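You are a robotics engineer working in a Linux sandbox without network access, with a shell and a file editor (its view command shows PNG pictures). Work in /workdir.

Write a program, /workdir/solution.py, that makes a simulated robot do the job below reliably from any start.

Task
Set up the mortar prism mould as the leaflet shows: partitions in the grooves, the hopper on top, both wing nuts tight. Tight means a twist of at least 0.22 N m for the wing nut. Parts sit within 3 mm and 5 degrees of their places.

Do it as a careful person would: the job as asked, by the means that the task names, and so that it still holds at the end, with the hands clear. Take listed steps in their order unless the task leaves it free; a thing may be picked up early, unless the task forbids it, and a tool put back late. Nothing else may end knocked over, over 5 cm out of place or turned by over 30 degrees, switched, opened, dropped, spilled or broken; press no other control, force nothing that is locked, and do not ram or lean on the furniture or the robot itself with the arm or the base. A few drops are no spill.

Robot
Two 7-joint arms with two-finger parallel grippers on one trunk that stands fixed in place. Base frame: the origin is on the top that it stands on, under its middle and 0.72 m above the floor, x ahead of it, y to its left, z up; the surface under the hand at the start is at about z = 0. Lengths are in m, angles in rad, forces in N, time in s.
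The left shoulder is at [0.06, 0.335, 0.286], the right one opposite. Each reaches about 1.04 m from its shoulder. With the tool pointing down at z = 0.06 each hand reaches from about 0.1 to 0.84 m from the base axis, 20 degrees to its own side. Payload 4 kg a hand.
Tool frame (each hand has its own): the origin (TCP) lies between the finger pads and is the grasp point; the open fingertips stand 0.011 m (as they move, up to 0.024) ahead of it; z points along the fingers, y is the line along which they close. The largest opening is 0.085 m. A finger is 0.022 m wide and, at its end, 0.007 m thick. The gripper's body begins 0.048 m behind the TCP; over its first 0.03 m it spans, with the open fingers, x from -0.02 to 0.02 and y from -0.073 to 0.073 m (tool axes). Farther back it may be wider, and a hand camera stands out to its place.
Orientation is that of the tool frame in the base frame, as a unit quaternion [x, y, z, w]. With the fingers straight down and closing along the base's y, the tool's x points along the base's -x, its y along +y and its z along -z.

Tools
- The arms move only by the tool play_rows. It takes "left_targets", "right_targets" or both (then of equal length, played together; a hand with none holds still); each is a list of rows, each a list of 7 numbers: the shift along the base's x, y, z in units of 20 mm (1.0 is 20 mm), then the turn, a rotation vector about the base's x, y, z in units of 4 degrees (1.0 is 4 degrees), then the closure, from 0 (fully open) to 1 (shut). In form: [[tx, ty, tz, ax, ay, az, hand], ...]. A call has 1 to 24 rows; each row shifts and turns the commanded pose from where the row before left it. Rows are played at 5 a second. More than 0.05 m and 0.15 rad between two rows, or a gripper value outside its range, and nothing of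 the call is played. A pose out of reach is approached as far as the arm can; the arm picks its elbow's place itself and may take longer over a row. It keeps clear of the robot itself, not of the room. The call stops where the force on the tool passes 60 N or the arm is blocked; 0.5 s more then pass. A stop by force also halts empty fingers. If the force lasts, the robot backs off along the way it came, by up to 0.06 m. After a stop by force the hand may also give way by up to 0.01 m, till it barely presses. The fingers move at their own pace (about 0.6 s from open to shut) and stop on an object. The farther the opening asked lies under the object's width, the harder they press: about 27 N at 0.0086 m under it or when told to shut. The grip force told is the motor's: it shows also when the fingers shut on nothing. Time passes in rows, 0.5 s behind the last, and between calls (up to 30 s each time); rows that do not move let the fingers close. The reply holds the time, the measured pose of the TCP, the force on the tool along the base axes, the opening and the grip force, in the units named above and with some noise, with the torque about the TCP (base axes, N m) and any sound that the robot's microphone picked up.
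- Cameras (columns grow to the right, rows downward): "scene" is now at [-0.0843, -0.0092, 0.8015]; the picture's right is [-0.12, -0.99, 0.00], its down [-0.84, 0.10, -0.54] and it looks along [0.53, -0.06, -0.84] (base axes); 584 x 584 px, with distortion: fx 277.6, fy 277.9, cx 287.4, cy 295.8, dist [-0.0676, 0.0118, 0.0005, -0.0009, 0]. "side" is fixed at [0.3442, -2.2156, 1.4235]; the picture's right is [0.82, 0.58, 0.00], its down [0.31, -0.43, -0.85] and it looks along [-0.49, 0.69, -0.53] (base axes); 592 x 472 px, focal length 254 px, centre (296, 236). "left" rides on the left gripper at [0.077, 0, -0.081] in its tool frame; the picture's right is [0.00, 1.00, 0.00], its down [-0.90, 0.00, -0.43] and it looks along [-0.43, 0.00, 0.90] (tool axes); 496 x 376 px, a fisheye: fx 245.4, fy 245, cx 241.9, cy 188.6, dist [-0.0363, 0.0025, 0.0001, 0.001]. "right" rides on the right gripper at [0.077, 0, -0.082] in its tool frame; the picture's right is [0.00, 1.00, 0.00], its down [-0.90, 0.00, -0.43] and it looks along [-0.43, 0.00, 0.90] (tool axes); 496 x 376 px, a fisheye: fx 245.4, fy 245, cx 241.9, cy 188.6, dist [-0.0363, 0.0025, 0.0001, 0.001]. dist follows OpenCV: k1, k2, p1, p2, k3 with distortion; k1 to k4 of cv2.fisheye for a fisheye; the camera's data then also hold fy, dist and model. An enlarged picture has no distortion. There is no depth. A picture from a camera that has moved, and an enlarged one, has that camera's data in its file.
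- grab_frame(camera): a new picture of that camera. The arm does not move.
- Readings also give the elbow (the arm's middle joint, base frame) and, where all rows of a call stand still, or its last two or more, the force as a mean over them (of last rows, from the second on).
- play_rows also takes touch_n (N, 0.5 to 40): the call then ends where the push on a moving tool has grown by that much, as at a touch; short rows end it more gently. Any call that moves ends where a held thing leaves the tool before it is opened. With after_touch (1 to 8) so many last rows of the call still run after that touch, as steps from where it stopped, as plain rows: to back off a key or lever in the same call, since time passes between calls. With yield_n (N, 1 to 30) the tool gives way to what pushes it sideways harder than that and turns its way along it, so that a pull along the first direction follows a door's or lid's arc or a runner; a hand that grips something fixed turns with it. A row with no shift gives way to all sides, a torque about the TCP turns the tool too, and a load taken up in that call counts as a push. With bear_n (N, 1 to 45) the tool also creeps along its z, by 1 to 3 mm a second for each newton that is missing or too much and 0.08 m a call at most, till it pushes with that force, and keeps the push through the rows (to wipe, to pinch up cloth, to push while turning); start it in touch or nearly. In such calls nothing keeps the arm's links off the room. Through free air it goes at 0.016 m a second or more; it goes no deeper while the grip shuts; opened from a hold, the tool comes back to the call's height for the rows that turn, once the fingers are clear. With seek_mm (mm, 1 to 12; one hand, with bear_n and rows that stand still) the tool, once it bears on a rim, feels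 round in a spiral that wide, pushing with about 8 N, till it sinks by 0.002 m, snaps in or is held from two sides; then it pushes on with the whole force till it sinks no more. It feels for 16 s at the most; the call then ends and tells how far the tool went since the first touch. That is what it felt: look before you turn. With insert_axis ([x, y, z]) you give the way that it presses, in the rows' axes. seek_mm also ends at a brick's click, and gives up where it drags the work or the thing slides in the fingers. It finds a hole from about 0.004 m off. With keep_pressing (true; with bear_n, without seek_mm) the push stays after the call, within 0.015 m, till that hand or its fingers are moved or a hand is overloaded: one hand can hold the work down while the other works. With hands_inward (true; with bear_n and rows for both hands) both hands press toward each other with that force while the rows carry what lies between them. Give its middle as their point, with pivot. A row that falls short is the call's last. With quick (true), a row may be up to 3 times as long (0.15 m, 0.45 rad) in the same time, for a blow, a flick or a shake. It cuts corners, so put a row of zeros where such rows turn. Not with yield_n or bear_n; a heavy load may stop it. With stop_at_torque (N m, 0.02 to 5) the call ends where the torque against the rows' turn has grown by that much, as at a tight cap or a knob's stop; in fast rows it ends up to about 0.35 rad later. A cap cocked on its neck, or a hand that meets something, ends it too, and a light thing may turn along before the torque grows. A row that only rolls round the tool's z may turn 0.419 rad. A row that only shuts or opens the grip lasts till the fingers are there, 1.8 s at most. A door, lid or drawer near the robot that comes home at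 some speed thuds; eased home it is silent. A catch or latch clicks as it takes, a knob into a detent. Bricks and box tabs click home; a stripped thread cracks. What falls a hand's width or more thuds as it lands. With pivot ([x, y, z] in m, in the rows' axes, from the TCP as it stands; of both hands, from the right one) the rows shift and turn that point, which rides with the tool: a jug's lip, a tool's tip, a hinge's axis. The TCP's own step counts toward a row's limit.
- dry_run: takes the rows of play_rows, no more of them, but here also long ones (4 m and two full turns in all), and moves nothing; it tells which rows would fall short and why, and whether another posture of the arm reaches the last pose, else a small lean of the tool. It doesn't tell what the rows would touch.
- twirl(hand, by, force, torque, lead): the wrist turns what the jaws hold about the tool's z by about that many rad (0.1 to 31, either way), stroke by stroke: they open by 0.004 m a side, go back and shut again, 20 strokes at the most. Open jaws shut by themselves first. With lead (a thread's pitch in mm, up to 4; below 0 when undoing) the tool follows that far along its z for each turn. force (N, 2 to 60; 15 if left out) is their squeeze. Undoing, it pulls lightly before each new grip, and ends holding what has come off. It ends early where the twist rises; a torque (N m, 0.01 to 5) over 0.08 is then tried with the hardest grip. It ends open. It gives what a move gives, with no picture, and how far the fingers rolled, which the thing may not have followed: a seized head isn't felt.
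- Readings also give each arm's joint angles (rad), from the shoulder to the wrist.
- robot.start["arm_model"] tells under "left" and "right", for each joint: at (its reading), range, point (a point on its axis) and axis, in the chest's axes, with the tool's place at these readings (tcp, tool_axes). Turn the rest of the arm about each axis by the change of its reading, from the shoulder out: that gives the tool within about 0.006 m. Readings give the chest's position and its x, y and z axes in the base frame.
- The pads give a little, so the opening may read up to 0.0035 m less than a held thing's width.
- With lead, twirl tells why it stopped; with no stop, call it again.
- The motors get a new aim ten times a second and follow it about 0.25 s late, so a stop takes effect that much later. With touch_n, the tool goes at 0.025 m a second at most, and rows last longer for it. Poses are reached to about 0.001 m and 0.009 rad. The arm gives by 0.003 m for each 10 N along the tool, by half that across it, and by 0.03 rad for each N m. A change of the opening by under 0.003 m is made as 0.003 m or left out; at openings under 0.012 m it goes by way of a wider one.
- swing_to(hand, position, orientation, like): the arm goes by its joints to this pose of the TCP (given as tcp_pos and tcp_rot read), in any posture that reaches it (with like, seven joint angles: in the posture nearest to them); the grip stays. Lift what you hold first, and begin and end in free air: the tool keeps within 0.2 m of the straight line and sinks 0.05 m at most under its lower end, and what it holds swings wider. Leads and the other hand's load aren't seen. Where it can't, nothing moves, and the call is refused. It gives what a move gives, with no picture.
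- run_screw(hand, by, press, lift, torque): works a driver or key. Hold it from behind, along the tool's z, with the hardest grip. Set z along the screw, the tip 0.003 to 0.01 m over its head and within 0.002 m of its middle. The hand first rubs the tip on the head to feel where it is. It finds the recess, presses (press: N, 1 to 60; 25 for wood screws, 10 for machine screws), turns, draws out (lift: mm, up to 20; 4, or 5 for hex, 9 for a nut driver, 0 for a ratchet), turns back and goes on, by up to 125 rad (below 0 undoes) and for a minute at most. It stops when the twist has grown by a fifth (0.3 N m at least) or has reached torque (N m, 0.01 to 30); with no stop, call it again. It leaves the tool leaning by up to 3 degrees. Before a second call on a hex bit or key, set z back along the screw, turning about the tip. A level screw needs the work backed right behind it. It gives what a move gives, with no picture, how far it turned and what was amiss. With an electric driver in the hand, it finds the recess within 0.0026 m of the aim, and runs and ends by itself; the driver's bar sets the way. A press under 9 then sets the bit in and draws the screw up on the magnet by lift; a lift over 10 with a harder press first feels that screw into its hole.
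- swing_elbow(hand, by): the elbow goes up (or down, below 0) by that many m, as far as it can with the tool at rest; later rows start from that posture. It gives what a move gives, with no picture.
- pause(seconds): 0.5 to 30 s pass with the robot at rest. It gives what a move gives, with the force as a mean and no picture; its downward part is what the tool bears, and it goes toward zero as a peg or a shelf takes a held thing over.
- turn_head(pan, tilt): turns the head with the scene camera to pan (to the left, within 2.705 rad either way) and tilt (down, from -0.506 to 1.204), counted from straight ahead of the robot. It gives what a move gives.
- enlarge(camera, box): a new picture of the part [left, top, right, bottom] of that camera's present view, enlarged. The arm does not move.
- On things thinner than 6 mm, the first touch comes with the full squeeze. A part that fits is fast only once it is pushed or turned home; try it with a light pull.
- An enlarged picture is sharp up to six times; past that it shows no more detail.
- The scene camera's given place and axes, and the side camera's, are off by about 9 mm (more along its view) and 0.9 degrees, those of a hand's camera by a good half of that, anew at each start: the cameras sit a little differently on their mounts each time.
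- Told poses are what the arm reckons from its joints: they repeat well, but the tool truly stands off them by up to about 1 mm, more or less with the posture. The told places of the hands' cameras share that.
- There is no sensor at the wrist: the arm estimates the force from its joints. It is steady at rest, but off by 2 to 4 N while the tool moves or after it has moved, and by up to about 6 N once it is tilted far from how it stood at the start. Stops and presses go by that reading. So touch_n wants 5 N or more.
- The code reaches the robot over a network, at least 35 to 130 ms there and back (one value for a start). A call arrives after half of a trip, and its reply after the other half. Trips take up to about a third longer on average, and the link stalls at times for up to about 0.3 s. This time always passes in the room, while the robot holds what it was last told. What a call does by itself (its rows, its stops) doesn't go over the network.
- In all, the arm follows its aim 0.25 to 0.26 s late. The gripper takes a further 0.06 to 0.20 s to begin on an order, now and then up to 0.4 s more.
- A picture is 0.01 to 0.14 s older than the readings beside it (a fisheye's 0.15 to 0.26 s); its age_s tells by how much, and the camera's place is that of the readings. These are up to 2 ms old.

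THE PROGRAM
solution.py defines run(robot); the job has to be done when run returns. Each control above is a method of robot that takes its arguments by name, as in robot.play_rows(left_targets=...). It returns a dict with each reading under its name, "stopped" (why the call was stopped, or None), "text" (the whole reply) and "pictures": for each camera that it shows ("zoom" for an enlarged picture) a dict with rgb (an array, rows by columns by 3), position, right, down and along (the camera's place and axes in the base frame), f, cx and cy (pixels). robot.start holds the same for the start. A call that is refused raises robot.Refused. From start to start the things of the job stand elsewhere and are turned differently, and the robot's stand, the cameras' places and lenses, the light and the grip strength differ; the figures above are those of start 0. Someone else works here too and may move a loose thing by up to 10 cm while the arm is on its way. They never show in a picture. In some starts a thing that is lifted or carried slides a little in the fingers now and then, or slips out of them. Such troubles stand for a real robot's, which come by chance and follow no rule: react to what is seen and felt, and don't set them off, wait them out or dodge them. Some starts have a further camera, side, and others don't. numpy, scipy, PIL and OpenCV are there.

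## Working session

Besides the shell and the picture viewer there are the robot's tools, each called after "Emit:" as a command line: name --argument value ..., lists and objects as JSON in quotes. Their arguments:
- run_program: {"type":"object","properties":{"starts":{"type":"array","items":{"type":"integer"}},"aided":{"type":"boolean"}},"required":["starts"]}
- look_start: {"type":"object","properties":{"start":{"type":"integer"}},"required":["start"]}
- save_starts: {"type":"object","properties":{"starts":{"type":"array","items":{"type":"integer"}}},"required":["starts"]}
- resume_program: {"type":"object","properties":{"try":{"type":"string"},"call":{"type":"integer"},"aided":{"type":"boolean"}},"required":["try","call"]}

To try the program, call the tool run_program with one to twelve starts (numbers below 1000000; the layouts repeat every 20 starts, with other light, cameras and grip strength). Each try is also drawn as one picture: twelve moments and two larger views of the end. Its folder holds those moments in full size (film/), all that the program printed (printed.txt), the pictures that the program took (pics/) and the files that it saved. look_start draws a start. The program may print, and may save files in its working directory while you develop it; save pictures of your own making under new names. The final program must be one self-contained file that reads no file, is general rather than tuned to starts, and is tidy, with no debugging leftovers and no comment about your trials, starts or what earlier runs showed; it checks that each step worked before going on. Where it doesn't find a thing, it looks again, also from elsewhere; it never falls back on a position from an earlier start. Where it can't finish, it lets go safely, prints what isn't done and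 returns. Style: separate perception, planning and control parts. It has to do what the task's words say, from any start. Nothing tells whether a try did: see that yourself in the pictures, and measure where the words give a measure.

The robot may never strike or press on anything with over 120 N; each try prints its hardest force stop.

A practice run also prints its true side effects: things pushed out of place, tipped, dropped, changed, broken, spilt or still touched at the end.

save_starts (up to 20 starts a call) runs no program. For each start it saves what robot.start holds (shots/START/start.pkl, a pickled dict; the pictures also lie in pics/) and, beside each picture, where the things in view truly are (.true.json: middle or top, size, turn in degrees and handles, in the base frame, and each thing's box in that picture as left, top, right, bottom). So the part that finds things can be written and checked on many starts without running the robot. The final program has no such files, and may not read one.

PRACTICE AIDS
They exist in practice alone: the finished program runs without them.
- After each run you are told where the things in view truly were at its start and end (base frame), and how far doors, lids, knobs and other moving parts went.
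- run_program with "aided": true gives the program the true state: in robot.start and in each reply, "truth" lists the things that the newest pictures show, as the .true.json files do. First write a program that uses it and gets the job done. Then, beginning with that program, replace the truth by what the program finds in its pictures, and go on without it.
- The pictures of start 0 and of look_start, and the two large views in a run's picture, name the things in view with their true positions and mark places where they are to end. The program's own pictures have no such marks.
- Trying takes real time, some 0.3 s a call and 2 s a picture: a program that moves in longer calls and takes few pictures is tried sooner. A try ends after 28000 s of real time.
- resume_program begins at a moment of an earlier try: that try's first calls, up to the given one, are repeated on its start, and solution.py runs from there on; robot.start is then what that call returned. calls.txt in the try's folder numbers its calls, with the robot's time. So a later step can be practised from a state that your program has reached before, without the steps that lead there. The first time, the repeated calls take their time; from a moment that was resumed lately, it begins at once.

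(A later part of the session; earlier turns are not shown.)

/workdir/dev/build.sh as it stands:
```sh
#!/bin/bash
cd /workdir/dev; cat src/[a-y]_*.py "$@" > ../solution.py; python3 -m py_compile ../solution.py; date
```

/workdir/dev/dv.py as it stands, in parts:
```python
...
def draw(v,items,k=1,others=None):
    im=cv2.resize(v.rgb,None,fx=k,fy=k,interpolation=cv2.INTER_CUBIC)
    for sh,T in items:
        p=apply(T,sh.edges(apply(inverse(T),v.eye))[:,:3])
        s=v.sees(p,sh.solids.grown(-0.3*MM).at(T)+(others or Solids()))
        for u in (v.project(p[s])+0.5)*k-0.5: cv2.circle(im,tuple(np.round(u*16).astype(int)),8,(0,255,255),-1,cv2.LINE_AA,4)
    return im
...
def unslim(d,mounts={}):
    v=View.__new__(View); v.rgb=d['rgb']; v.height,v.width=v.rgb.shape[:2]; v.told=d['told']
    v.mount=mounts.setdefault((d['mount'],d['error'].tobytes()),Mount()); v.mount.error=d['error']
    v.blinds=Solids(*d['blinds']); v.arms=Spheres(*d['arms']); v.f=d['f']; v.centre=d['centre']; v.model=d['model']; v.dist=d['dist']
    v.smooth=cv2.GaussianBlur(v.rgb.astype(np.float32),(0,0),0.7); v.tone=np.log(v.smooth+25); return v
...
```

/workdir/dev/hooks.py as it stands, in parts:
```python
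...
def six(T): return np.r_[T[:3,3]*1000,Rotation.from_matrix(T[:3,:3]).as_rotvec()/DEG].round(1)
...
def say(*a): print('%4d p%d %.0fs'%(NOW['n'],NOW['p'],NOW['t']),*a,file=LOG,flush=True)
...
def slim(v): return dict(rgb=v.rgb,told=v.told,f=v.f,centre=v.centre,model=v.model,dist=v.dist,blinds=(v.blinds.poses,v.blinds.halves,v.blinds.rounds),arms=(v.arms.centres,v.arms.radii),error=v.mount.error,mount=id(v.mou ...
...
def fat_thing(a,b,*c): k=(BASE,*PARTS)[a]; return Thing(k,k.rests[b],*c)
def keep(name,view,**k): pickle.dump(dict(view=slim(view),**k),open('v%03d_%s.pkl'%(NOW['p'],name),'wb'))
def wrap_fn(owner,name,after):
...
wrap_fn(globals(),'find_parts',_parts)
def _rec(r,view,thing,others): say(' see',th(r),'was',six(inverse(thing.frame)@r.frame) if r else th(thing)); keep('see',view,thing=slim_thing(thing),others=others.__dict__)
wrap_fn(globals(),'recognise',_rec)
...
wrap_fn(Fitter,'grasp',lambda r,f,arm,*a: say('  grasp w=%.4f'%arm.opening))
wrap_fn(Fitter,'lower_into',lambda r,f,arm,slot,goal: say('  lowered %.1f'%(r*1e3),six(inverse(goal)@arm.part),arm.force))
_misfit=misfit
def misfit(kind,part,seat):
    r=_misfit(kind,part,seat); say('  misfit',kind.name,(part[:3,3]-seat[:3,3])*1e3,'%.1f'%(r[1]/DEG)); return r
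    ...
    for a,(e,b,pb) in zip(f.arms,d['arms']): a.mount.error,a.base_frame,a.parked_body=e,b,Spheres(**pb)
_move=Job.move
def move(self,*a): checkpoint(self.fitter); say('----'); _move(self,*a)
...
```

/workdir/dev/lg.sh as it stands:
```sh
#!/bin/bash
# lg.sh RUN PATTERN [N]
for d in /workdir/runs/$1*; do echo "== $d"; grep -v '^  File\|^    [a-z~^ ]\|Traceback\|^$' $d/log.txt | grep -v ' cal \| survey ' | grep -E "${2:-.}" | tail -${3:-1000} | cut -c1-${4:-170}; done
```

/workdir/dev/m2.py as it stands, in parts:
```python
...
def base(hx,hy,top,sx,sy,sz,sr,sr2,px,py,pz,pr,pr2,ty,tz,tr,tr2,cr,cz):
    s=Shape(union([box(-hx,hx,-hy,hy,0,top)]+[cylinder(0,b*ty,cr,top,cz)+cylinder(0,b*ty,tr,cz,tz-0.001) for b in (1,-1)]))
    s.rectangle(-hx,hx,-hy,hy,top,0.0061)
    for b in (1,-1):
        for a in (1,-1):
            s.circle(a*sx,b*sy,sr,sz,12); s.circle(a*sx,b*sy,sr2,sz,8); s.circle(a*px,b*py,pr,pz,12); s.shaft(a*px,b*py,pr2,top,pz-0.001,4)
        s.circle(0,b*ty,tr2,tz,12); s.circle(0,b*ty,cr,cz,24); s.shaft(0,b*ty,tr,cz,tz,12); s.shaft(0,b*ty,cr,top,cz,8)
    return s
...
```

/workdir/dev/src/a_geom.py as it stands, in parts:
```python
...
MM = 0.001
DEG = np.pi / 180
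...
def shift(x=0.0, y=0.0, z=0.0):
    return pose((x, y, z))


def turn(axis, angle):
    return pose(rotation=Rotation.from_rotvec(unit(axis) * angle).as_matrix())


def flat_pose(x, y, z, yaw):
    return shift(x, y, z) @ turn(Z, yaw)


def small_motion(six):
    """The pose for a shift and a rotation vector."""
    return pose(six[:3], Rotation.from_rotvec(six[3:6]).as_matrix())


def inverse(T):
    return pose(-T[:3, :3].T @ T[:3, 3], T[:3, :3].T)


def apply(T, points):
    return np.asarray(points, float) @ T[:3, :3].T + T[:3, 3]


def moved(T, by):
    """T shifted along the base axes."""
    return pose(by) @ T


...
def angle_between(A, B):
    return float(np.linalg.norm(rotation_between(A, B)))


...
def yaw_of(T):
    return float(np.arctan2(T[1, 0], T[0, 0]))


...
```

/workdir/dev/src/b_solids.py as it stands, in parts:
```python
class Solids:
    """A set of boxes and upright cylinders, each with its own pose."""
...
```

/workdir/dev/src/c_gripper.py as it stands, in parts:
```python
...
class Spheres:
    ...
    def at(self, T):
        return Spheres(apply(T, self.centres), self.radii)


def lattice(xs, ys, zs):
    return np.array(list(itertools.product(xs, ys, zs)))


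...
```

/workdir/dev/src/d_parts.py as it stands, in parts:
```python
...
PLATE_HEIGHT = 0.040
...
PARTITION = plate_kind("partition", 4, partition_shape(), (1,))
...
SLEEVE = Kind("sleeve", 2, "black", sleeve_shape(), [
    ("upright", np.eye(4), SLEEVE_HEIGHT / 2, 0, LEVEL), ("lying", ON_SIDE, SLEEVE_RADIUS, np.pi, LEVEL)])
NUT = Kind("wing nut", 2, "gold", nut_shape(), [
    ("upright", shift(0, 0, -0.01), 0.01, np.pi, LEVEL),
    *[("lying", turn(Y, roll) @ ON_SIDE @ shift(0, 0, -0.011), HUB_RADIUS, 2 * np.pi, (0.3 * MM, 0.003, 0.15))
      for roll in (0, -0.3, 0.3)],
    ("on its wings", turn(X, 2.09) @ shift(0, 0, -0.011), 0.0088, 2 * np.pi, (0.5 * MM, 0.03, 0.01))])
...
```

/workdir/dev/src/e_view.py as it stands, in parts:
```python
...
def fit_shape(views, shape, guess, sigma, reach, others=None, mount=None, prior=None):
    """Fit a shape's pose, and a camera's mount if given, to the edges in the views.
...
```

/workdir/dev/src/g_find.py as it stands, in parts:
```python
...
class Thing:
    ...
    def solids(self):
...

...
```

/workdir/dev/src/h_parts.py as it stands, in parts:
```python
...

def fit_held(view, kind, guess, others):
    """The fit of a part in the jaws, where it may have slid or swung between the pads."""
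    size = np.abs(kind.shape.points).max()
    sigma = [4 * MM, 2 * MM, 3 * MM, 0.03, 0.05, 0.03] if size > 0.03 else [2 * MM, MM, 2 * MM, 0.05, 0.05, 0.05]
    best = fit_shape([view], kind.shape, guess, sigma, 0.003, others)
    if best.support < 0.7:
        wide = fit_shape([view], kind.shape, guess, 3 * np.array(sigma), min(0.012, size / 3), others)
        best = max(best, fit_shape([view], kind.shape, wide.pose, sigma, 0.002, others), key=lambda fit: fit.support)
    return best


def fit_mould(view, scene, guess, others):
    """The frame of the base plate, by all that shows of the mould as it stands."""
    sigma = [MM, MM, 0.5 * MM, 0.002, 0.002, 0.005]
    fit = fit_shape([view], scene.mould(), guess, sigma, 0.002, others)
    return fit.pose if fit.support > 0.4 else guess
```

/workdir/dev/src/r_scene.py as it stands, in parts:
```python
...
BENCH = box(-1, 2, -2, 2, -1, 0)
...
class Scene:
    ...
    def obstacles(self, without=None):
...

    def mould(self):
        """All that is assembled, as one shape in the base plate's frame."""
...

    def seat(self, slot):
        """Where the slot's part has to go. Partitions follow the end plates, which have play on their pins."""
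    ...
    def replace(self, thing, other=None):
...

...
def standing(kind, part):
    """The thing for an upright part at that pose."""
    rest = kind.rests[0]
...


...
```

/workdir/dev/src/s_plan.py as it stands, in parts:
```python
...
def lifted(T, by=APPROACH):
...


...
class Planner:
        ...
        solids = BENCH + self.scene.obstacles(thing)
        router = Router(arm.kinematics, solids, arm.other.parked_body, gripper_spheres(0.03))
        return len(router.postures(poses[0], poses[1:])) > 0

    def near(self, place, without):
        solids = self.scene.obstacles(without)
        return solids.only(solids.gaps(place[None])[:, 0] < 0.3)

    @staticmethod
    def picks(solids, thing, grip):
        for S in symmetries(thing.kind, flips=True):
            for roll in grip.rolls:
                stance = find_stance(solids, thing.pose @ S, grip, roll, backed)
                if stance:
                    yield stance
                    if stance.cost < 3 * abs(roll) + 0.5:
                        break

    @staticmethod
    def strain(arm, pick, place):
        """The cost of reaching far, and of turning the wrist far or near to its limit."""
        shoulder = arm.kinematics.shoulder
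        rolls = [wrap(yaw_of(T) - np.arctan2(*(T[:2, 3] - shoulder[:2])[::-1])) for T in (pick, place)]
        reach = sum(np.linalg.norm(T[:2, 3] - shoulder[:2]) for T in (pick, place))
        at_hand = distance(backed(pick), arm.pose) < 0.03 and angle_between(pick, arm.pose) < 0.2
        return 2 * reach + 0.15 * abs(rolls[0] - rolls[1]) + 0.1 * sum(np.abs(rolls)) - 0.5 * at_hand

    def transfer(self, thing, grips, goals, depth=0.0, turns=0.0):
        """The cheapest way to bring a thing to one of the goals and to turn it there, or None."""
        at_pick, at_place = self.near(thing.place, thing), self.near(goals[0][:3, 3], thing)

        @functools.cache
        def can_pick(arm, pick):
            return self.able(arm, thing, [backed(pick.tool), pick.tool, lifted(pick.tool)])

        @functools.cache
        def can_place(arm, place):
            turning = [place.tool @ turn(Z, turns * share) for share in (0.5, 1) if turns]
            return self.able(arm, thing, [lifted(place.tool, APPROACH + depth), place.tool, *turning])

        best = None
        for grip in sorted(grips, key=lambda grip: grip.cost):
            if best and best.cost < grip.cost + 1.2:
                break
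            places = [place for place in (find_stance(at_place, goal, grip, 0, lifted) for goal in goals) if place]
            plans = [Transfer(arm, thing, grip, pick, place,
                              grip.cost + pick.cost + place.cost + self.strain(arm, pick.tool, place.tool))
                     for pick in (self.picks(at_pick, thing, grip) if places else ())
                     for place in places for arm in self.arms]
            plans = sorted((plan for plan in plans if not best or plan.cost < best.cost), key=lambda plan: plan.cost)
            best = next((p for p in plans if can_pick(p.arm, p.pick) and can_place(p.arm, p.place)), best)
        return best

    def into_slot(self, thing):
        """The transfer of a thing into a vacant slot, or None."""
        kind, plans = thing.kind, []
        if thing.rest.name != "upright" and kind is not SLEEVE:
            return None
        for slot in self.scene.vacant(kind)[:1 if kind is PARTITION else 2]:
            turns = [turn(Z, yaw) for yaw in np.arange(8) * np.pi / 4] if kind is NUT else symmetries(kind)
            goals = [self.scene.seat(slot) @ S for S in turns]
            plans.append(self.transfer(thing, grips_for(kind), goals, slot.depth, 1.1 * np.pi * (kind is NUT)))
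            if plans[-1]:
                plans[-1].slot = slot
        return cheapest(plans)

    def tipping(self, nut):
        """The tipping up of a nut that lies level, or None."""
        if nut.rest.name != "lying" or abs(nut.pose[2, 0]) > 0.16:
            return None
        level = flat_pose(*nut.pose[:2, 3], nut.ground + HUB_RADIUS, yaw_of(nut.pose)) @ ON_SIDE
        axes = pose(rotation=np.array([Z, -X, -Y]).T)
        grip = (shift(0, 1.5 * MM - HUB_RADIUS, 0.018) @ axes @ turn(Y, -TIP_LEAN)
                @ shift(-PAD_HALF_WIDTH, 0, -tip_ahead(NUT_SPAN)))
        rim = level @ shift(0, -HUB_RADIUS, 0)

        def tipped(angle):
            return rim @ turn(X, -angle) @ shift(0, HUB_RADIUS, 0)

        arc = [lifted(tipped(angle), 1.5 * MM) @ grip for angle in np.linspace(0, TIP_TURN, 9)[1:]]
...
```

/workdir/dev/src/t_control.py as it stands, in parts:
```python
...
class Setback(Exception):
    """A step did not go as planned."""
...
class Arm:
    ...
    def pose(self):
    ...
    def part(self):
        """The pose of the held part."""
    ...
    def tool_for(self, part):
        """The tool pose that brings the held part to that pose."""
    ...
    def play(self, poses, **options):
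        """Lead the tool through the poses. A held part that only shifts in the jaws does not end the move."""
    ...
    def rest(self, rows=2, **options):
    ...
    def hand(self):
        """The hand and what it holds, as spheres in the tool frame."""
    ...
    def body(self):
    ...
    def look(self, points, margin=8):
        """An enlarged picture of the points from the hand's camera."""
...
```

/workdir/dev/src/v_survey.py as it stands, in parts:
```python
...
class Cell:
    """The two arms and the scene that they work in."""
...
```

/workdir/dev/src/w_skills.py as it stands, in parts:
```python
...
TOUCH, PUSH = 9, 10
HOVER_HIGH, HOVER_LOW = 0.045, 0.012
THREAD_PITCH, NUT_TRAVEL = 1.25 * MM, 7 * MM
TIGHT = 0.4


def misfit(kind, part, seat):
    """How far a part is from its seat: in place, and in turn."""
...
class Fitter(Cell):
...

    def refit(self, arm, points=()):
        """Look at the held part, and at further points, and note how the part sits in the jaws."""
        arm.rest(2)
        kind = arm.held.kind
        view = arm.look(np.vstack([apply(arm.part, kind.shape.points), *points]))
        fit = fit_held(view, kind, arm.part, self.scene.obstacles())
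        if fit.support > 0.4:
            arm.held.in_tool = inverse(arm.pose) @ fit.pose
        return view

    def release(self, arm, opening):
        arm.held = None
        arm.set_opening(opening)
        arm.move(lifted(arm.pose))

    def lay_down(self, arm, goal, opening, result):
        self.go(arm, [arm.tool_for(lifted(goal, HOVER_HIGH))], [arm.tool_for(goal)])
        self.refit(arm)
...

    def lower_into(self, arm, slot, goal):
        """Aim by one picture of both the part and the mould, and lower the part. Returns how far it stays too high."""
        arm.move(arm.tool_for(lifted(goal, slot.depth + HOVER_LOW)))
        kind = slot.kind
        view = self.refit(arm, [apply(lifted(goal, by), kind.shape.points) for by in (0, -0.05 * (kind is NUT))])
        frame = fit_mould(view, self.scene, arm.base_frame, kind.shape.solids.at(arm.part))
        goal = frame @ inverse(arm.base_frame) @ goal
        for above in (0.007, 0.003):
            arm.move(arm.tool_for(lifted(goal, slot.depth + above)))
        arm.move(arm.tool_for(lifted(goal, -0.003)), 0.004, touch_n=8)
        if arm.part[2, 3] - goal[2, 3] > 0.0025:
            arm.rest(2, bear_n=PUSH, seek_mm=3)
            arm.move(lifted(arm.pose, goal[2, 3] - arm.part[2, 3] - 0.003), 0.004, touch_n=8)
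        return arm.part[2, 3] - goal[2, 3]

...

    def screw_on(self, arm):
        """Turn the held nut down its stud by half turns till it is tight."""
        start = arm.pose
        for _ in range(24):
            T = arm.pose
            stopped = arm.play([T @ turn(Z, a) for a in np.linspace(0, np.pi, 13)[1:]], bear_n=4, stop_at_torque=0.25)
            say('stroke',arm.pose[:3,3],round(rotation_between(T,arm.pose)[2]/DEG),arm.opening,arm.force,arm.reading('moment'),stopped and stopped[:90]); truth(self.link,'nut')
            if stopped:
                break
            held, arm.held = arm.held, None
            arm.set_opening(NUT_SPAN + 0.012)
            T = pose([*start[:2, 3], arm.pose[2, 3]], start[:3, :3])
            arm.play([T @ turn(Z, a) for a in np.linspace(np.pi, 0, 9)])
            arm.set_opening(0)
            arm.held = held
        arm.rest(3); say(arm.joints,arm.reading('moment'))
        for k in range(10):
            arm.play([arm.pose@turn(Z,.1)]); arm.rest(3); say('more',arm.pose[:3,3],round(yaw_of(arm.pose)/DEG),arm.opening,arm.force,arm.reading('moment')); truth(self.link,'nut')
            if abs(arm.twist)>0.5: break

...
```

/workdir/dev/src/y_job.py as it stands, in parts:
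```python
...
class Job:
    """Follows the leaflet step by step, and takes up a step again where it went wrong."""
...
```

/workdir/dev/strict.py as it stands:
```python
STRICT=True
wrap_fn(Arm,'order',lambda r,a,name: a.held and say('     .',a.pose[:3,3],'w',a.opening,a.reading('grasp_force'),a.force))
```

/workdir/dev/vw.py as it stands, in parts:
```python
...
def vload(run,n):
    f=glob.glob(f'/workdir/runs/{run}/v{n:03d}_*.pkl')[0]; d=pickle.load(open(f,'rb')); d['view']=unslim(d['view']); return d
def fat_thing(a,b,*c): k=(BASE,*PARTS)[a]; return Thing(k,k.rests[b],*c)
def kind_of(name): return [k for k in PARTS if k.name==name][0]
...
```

```bash
cd /workdir/dev; python3 - <<'E'
p='src/h_parts.py'; s=open(p).read()
i=s.index('def fit_held'); j=s.index('def fit_mould')
s=s[:i]+'''def fit_held(views, kind, guess, others):
    """The fit of a part in the jaws, where it may have slid or swung between the pads."""
    small = kind in (SLEEVE, NUT)
    sigma = [2 * MM, MM, 2 * MM, 0.05, 0.05, 0.05] if small else [3 * MM, MM, 3 * MM, 0.015, 0.08, 0.015]
    fits = [fit_shape(views, kind.shape, guess, sigma, 0.002, others)]
    if fits[0].support < 0.75 or angle_between(fits[0].pose, guess) > 1.5 * DEG:
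        starts = [guess @ turn(Y, swing * DEG) @ shift(0, 0, sunk) for swing in (0, -5, 5, -11, 11) for sunk in (0, -4 * MM)]
        fits += [fit_shape(views, kind.shape, start, sigma, 0.003, others, prior=guess) for start in starts]
    best = max(fits, key=lambda fit: fit.support)
    return fit_shape(views, kind.shape, best.pose, sigma, 0.0015, others, prior=guess)


'''+s[j:]
s=s.replace('def fit_mould(view, scene','def fit_mould(views, scene').replace('fit_shape([view], scene.mould()','fit_shape(views, scene.mould()')
open(p,'w').write(s)

p='src/w_skills.py'; s=open(p).read()
i=s.index('    def refit'); j=s.index('    def release')
s=s[:i]+'''    def refit(self, arm, points=()):
        """Look at the held part, and at further points, and note how the part sits in the jaws.

        A partition shows little but its top edge, so its end under the camera is looked at closely too.
        """
        arm.rest(2)
        kind = arm.held.kind
        views = [arm.look(np.vstack([apply(arm.part, kind.shape.points), *points]))]
        if kind is PARTITION:
            ends = apply(arm.part, lattice([-0.076, 0.076], [0], [-PLATE_HEIGHT / 2, PLATE_HEIGHT / 2]))
            views.append(arm.look(ends[[np.linalg.norm(ends - views[0].eye, axis=1).argmin()]]))
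        fit = fit_held(views, kind, arm.part, self.scene.obstacles())
        if fit.support > 0.4:
            arm.held.in_tool = inverse(arm.pose) @ fit.pose
        return views

'''+s[j:]
i=s.index('    def lower_into'); j=s.index('    def screw_on')
s=s[:i]+'''    @staticmethod
    def aim(arm, goal):
        """Bring the held part exactly to a pose. Tiny steps get lost, so each correction goes by a detour."""
        tool, points = arm.tool_for(goal), arm.held.kind.shape.points
        above = lifted(tool, 0.004)
        detour = moved(above @ small_motion([0, 0, 0, 0.02, 0.02, 0.02]), (0.0025, 0.0025, 0.002))
        for _ in range(4):
            arm.play([detour, above, tool])
            if np.abs(apply(arm.part, points) - apply(goal, points))[:, :2].max() < 0.35 * MM:
                break
        say('   aim',_,six(inverse(goal)@arm.part))

    def lower_into(self, arm, slot, goal, offset):
        """Aim by pictures of both the part and the mould, and lower the part. Returns how far it stays too high."""
        kind = slot.kind
        arm.move(arm.tool_for(lifted(goal, slot.depth + HOVER_LOW)))
        views = self.refit(arm, [apply(lifted(goal, by), kind.shape.points) for by in (0, -0.05 * (kind is NUT))])
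        frame = fit_mould(views, self.scene, arm.base_frame, kind.shape.solids.at(arm.part))
        goal = frame @ inverse(arm.base_frame) @ goal @ shift(*offset)
        self.aim(arm, lifted(goal, slot.depth + 0.003))

        def press_down():
            arm.move(lifted(arm.pose, goal[2, 3] - arm.part[2, 3] - 0.004), 0.004, touch_n=7)
            return arm.part[2, 3] - goal[2, 3]

        height = press_down()
        if height > SEATED and kind is not PARTITION:
            arm.rest(2, bear_n=PUSH, seek_mm=3)
            height = press_down()
        elif SEATED < height < 0.012:
            height = press_down()
        return height

    def insert(self, arm, slot, goal):
        goal = arm.base_frame @ inverse(self.scene.base.frame) @ goal
        self.go(arm, [arm.tool_for(lifted(goal, slot.depth + HOVER_HIGH))], [arm.tool_for(goal)])
        self.refit(arm)
        for offset in AIM_OFFSETS:
            height = self.lower_into(arm, slot, goal, offset)
            if height < SEATED:
                return
            arm.move(lifted(arm.pose, slot.depth + HOVER_HIGH - height), 0.01)
            self.refit(arm)
        raise Setback(f"the {slot.kind.name} does not go in")

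    def confirm(self, arm, slot, part):
        """Look at a part that was let go in its slot, and note it there if it sits right."""
        scene, kind = self.scene, slot.kind
        arm.rest(1)
        views = [arm.look(apply(part, kind.shape.points), margin=25)]
        frame = fit_mould(views, scene, arm.base_frame, kind.shape.solids.at(part))
        back, others = scene.base.frame @ inverse(frame), scene.mould().solids.at(frame)
        seated = flat_pose(*(inverse(back) @ scene.seat(slot))[:3, 3], yaw_of(part))
        sigma = [1.5 * MM, 1.5 * MM, MM, 0.01, 0.01, 0.1 if kind is NUT else 0.01]
        fit = max((fit_shape(views, kind.shape, guess, sigma, 0.003, others) for guess in (seated, part)),
                  key=lambda fit: fit.support)
        thing = standing(kind, back @ fit.pose)
        off, turned = misfit(kind, thing.pose, scene.seat(slot))
        if fit.support < 0.4 or off > 2.5 * MM or turned > 4 * DEG:
            scene.replace(None, thing)
            raise Setback(f"the {kind.name} does not sit right")
        slot.thing = thing

'''+s[j:]
s=s.replace('''TIGHT = 0.4
''','''TIGHT = 0.4
SEATED = 2.5 * MM
AIM_OFFSETS = 0.7 * MM * np.array([(0, 0), (0, 0), (1, 0), (-1, 0), (0, 1), (0, -1), (1, 1), (-1, -1), (1, -1), (-1, 1)])
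''')
open(p,'w').write(s)

p='hooks.py'; s=open(p).read()
s=s.replace("def keep(name,view,**k): pickle.dump(dict(view=slim(view),**k)","def keep(name,views,**k): pickle.dump(dict(views=[slim(v) for v in views],**k)").replace("keep('see',view,","keep('see',[view],")
s=s.replace("lambda r,f,arm,slot,goal: say('  lowered","lambda r,f,arm,slot,goal,o: say('  lowered")
s=s.replace("_move=Job.move","""_go=Cell.go
def go(self,arm,goals,then=()):
    try: _go(self,arm,goals,then)
    except Setback:
        pickle.dump(dict(side=arm.side,q=arm.joints,pose=arm.pose,goals=goals,then=then,solids=(BENCH+self.scene.obstacles()).__dict__,other=arm.other.body().__dict__,hand=arm.hand().__dict__),open('go%04d.pkl'%NOW['n'],'wb')); raise
Cell.go=go
_move=Job.move""")
open(p,'w').write(s)
p='vw.py'; s=open(p).read()
s=s.replace("d['view']=unslim(d['view']); return d","d['views']=[unslim(v) for v in d.get('views') or [d['view']]]; d['view']=d['views'][0]; return d")
open(p,'w').write(s)
E
echo 'STRICT=True' > strict.py; ./build.sh hooks.py strict.py
```

```text
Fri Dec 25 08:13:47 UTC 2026
```

Emit:
run_program --starts '[8,5]' --aided true

```text
start 8: the program ran to its end; ended at 367 s after 285 calls; force stops 0; side effects: none; picture: runs/035_start8/film.png
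truly, at the start (base frame, m): partition plate middle [0.381, 0.374, 0.02], turned 152.0 degrees; partition plate middle [0.337, 0.293, 0.025], turned 1.0 degrees; partition plate middle [0.338, 0.23, 0.025], turned 0.0 degrees; partition plate middle [0.338, 0.186, 0.025], turned 0.0 degrees; grooved end plate middle [0.338, 0.142, 0.025], turned -90.0 degrees; grooved end plate middle [0.338, 0.098, 0.025], turned -90.0 degrees; filling hopper middle [0.38, -0.373, 0.014], turned 5.0 degrees; clamp sleeve middle [0.448, -0.081, 0.013], turned -98.0 degrees; clamp sleeve middle [0.49, 0.18, 0.013], turned -31.0 degrees; wing nut middle [0.503, 0.003, 0.009], turned 148.0 degrees; wing nut middle [0.46, -0.234, 0.009], turned -20.0 degrees; leaflet middle [0.647, -0.042, 0.133], turned -90.0 degrees; steel roller middle [0.451, -0.555, 0.021], turned -90.0 degrees
truly, at the end (base frame, m): partition plate middle [0.308, -0.092, 0.032], turned 90.0 degrees; partition plate middle [0.258, -0.091, 0.032], turned -90.0 degrees; partition plate middle [0.359, -0.092, 0.032], turned -90.0 degrees; partition plate middle [0.338, 0.186, 0.025], turned 0.0 degrees; grooved end plate middle [0.333, -0.005, 0.032], turned 89.0 degrees; grooved end plate middle [0.333, -0.179, 0.032], turned -90.0 degrees; filling hopper middle [0.38, -0.373, 0.014], turned 5.0 degrees; clamp sleeve middle [0.448, -0.081, 0.013], turned -98.0 degrees; clamp sleeve middle [0.49, 0.18, 0.013], turned -31.0 degrees; wing nut middle [0.503, 0.003, 0.009], turned 148.0 degrees; wing nut middle [0.46, -0.234, 0.009], turned -20.0 degrees; steel roller middle [0.295, -0.555, 0.021], turned -90.0 degrees; leaflet middle [0.647, -0.042, 0.133], turned -90.0 degrees; steel roller middle [0.295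, -0.617, 0.021], turned -90.0 degrees; steel roller middle [0.451, -0.555, 0.021], turned -90.0 degrees; steel roller middle [0.451, -0.617, 0.021], turned -90.0 degrees

start 5: the program ran to its end; ended at 214 s after 151 calls; force stops 0; side effects: none; picture: runs/035_start5/film.png
truly, at the start (base frame, m): partition plate middle [0.426, 0.354, 0.02], turned 108.0 degrees; partition plate middle [0.253, 0.275, 0.025], turned -2.0 degrees; partition plate middle [0.271, 0.213, 0.025], turned 174.0 degrees; partition plate middle [0.455, 0.2, 0.023], turned -5.0 degrees; grooved end plate middle [0.463, -0.072, 0.02], turned -176.0 degrees; grooved end plate middle [0.338, 0.098, 0.025], turned -90.0 degrees; filling hopper middle [0.398, -0.375, 0.014], turned -8.0 degrees; clamp sleeve middle [0.505, -0.021, 0.013], turned 177.0 degrees; clamp sleeve middle [0.445, -0.232, 0.013], turned -174.0 degrees; wing nut middle [0.514, 0.043, 0.009], turned 112.0 degrees; wing nut middle [0.497, -0.233, 0.009], turned -112.0 degrees; leaflet middle [0.647, -0.042, 0.133], turned -90.0 degrees; steel roller middle [0.451, -0.555, 0.021], turned -90.0 degrees; steel roller middle [0.295, -0.555, 0.021], turned -90.0 degrees; steel roller middle [0.451, -0.617, 0.021], turned -90.0 degrees
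truly, at the end (base frame, m): partition plate middle [0.43, 0.355, 0.02], turned 108.0 degrees; partition plate middle [0.253, 0.275, 0.025], turned -2.0 degrees; partition plate middle [0.271, 0.213, 0.025], turned 174.0 degrees; partition plate middle [0.259, -0.093, 0.032], turned -90.0 degrees; grooved end plate middle [0.333, -0.005, 0.032], turned 90.0 degrees; grooved end plate middle [0.334, -0.18, 0.032], turned -90.0 degrees; filling hopper middle [0.398, -0.375, 0.014], turned -8.0 degrees; clamp sleeve middle [0.505, -0.021, 0.013], turned 177.0 degrees; clamp sleeve middle [0.445, -0.232, 0.013], turned -174.0 degrees; wing nut middle [0.514, 0.043, 0.009], turned 112.0 degrees; wing nut middle [0.497, -0.233, 0.009], turned -112.0 degrees; steel roller middle [0.295, -0.555, 0.021], turned -90.0 degrees; steel roller middle [0.295, -0.617, 0.021], turned -90.0 degrees; steel roller middle [0.451, -0.555, 0.021], turned -90.0 degrees; steel roller middle [0.451, -0.617, 0.021], turned -90.0 degrees; steel roller middle [0.295, -0.679, 0.021], turned -90.0 degrees
```

```bash
cd /workdir/dev; ./lg.sh 035 'SETBACK|PLAN|misfit|lowered|aim|!|Error|stroke|more|truth' 75 150
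```

```text
== /workdir/runs/035_start5
  62 p19 100s PLAN right slot pitch-35 roll-0 bite20 open30 c2.6
  79 p21 120s    aim 3 [ 0.1 -0.2 -0.6 -0.4 -0.1 -0.1]
  80 p21 122s   lowered 0.7 [-0.   0.   0.8 -0.4 -0.2 -0.2] [ 0.4 -0.2 -7. ]
  84 p22 126s   misfit end plate [ 0.1414 -0.4529  0.1705] 0.2
  88 p23 132s PLAN right slot pitch-35 roll-3 bite20 open30 c2.9
 106 p25 156s    aim 3 [ 0.6  0.1  0.1 -0.2  0.2  0. ]
 107 p25 158s   lowered -0.1 [-0.1 -0.   0.1 -0.1  0.2  0. ] [-1.3 -0.9 -5.6]
 111 p26 162s   misfit end plate [ 0.2645  0.262  -0.3571] 0.4
 117 p27 171s PLAN left slot pitch0 roll-2 bite20 open26 c1.4
 136 p31 193s    aim 3 [ 0.1 -0.7 -0.   0.  -0.1  0.4]
 137 p31 196s   lowered 1.2 [ 0.7  0.6  1.2 -0.  -0.2  0.5] [-1.3 -0.3 -5.2]
 141 p32 199s   misfit partition [-0.245  -0.2695 -1.0861] 0.6
 145 p33 205s PLAN left slot pitch0 roll-0 bite20 open26 c1.5
 151 p33 214s   ! play_rows stopped in row 5 (left hand): the held thing left the tool; the commanded pose is now the measured one
 151 p33 214s SETBACK Lost('the partition slipped out of the jaws')
== /workdir/runs/035_start8
  61 p19 94s PLAN right slot pitch-35 roll-0 bite20 open30 c2.6
  78 p21 116s    aim 3 [-0.1 -0.4 -0.1 -0.2 -0.  -0.2]
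  79 p21 118s   lowered -0.1 [-0.   0.1  0.3 -0.2 -0.   0. ] [ 0.3 -1.6 -6.6]
  83 p22 121s   misfit end plate [-0.1922 -0.6062 -0.2993] 0.2
  89 p23 132s PLAN left slot pitch-35 roll0 bite20 open30 c2.9
 108 p25 159s    aim 3 [ 0.2  0.5 -1.  -0.   0.2 -0.3]
 109 p25 162s   lowered -0.3 [ 0.3 -0.2 -0.1  0.1 -0.  -0.1] [ 1.   0.3 -3.8]
 113 p26 165s   misfit end plate [ 0.9264 -0.1111 -0.813 ] 0.4
 118 p27 175s PLAN left slot pitch0 roll1 bite20 open26 c1.1
 137 p31 198s    aim 3 [ 0.2  0.2  0.4 -0.1  0.2  0.4]
 138 p31 201s   lowered 14.5 [-1.2  0.3 14.6 -0.1  0.1  0.6] [ 0.7  3.4 -0.2]
 147 p35 208s    aim 0 [ 0.2 -0.   0.1 -0.2 -0.1 -0.1]
 148 p35 211s   lowered 14.3 [ 1.   0.1 14.3 -0.1 -0.3  0.2] [-0.9  0.4 -3.5]
 157 p39 219s    aim 0 [ 0.1  0.2  0.1 -0.3 -0.2 -0. ]
 158 p39 221s   lowered 28.0 [ 1.3  0.5 28.7 -0.2 -0.3  0.2] [-0.6  0.9 -3.2]
 170 p43 232s    aim 3 [-0.  -0.4 -0.  -0.  -0.2 -0. ]
 171 p43 234s   lowered 23.9 [-0.4 -0.7 23.9 -0.1 -0.3  0.4] [-0.8  0.   4. ]
 183 p47 245s    aim 3 [ 0.1 -0.  -1.  -0.4  0.1  0.1]
 184 p47 247s   lowered 24.2 [-0.2  1.1 24.1 -0.4  0.3  0.3] [-0.4  0.1 -0.6]
 196 p51 259s    aim 3 [-0.6 -0.6  0.2 -0.2  0.2  0.2]
 197 p51 262s   lowered -2.4 [ 0.5 -0.2 -2.5 -0.1  0.1  0.2] [ 0.5 -2.9  2. ]
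 201 p52 266s   misfit partition [-0.949  0.34  -0.736] 0.9
 209 p54 275s PLAN left slot pitch-12 roll0 bite20 open26 c1.7
 228 p58 298s    aim 3 [ 0.6 -0.4  0.3  0.2 -0.   0.1]
 229 p58 300s   lowered 23.0 [-0.9  0.5 23.4  0.2 -0.5  0.1] [-0.6  1.7 -1.8]
 241 p62 312s    aim 3 [-0.  -0.3 -0.2  0.2 -0.2 -0.1]
 243 p62 316s   lowered 4.9 [-0.4  0.2  5.2 -0.  -0.2  0.2] [ 1.5 -0.1  0. ]
 252 p66 324s    aim 0 [-0.1 -0.2 -0.4  0.1 -0.1  0.1]
 253 p66 327s   lowered -0.0 [ 0.4  0.2  0.2 -0.1  0.   0.4] [-0.5  2.4  1.8]
 257 p67 330s   misfit partition [-1.0246  0.0094 -1.118 ] 0.5
 261 p68 336s PLAN left slot pitch0 roll0 bite20 open26 c1.4
 280 p72 360s    aim 3 [-0.5 -0.3  0.1 -0.3  0.2 -0.1]
 281 p72 363s   lowered -1.4 [-0.4 -0.3 -1.2 -0.3  0.4  0.2] [-3.   2.3  2.8]
 285 p73 366s   misfit partition [-0.9816  0.5929 -2.3101] 1.2
 285 p73 366s SETBACK Setback('the partition does not sit right')
```

```bash
cd /workdir/runs; awk '$1>=124 && $1<=257' 035_start8/log.txt | grep -v "aim\|PLAN" | cut -c1-110
```

```text
 129 p29 190s   held [ 2.4 -0.8  0.   1.   0.3 -0.2] 0.85 233
 133 p31 192s   held [-0.7 -0.6 -5.7 -0.1  3.2 -0.1] 0.84 299
 133 p31 192s   mould [ 0.4  0.2  0.2  0.  -0.1  0.4] 
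 138 p31 201s   lowered 14.5 [-1.2  0.3 14.6 -0.1  0.1  0.6] [ 0.7  3.4 -0.2]
 142 p33 204s   held [-1.1  1.3  2.1  1.3 -7.4  0.4] 0.76 366
 146 p35 206s   held [ 0.2 -0.2 -3.4  1.7 -0.1 -0.6] 0.8 354
 146 p35 206s   mould [ 0.4  0.2 -0.1  0.   0.   0.4] 
 148 p35 211s   lowered 14.3 [ 1.   0.1 14.3 -0.1 -0.3  0.2] [-0.9  0.4 -3.5]
 152 p37 214s   held [  2.5   1.1   4.8  -2.  -13.7   0.4] 0.7 330
 156 p39 217s   held [ 0.5 -0.   2.   0.   0.3 -0.1] 0.71 313
 156 p39 217s   mould [ 0.2  0.1  0.6 -0.   0.1  0.4] 
 158 p39 221s   lowered 28.0 [ 1.3  0.5 28.7 -0.2 -0.3  0.2] [-0.6  0.9 -3.2]
 162 p41 224s   held [ 0.6  0.   0.3 -0.7 -9.9  0.1] 0.68 298
 166 p43 226s   held [ 0.2 -0.4  2.5 -0.3  2.7  0.1] 0.76 291
 166 p43 226s   mould [ 0.3  0.8 -0.1 -0.1  0.1  0.3] 
 171 p43 234s   lowered 23.9 [-0.4 -0.7 23.9 -0.1 -0.3  0.4] [-0.8  0.   4. ]
 175 p45 237s   held [-1.2 -0.3 -2.6 -0.4 13.6  0.2] 0.78 266
 179 p47 240s   held [ 3.  -0.2  2.  -0.2  4.1  0.3] 0.72 305
 179 p47 240s   mould [ 0.4  0.9 -0.2 -0.1  0.   0.3] 
 184 p47 247s   lowered 24.2 [-0.2  1.1 24.1 -0.4  0.3  0.3] [-0.4  0.1 -0.6]
 188 p49 250s   held [-0.9 -0.3 -3.1  0.1 14.7 -0. ] 0.69 244
 192 p51 253s   held [ -1.1  -0.1 -10.6   0.3   8.2  -0.1] 0.86 256
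 192 p51 253s   mould [ 0.8  1.  -0.2 -0.2  0.1  0.1] 
 197 p51 262s   lowered -2.4 [ 0.5 -0.2 -2.5 -0.1  0.1  0.2] [ 0.5 -2.9  2. ]
 201 p52 266s   mould [ 0.3  0.9  0.1 -0.3  0.1  0.2] 
 201 p52 266s   misfit partition [-0.949  0.34  -0.736] 0.9
 201 p52 266s ----
 205 p53 272s  see partition upright (0.3798 0.3739 0.0183) -28 s0.87 was [-0.5 -2.   5.3 -3.   0.5  0.4]
 209 p54 275s  see partition upright (0.3802 0.3728 0.0213) -28 s0.92 was [ 0.8 -0.7  3.1 -1.3 -1.8 -0.4]
 214 p54 282s   grasp w=0.0100
 220 p56 290s   held [-0.6 -0.5  1.5 -0.   7.7 -0.7] 0.79 298
 224 p58 293s   held [ 0.2  0.  -4.2 -0.3  0.1 -0.2] 0.82 289
 224 p58 293s   mould [ 0.2  0.8  0.3 -0.2  0.1  0.3] 
 229 p58 300s   lowered 23.0 [-0.9  0.5 23.4  0.2 -0.5  0.1] [-0.6  1.7 -1.8]
 233 p60 303s   held [  3.3   0.6   0.7   0.4 -12.7   0.3] 0.75 317
 237 p62 306s   held [-0.3 -0.4  1.1 -0.2  0.5  0. ] 0.77 320
 237 p62 306s   mould [ 0.3  0.5  0.2 -0.1  0.1  0.2] 
 243 p62 316s   lowered 4.9 [-0.4  0.2  5.2 -0.  -0.2  0.2] [ 1.5 -0.1  0. ]
 247 p64 319s   held [-1.   0.2 -0.3  0.6  3.3  0. ] 0.67 306
 251 p66 322s   held [ 0.5 -0.4 -4.8  0.2 -2.9  0.5] 0.7 318
 251 p66 322s   mould [ 0.2  1.   0.1 -0.1  0.1  0.2] 
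 253 p66 327s   lowered -0.0 [ 0.4  0.2  0.2 -0.1  0.   0.4] [-0.5  2.4  1.8]
 257 p67 330s   mould [ 0.1  0.6  0.2 -0.1  0.1  0.3] 
 257 p67 330s   misfit partition [-1.0246  0.0094 -1.118 ] 0.5
 257 p67 330s ----
```

```bash
cd /workdir/dev; export OMP_NUM_THREADS=1; cat > /tmp/x.py <<'E'
from vw import *
ims=[]
for n in (31,56):
    d=vload('035_start8',n); vs=d['views']; k=kind_of(d['kind']); o=Solids(**d['others'])
    f=fit_held(vs,k,d['guess'],o); print(f.sigma*1000,six(inverse(d['guess'])@f.pose))
    ims.append(np.hstack([draw(v,[(k.shape,f.pose)],1) for v in vs]))
cv2.imwrite('/workdir/pics/a.png',np.vstack(ims)[...,::-1])
E
python3 - < /tmp/x.py
```

```text
[0.0876 0.0578 0.6764 2.9892 9.3903 0.8596] [-0.73 -0.57 -5.71 -0.09  3.18 -0.05]
[ 0.063   0.2568  0.2554 12.692   2.7149  1.547 ] [-0.61 -0.51  1.55 -0.02  7.74 -0.69]
```

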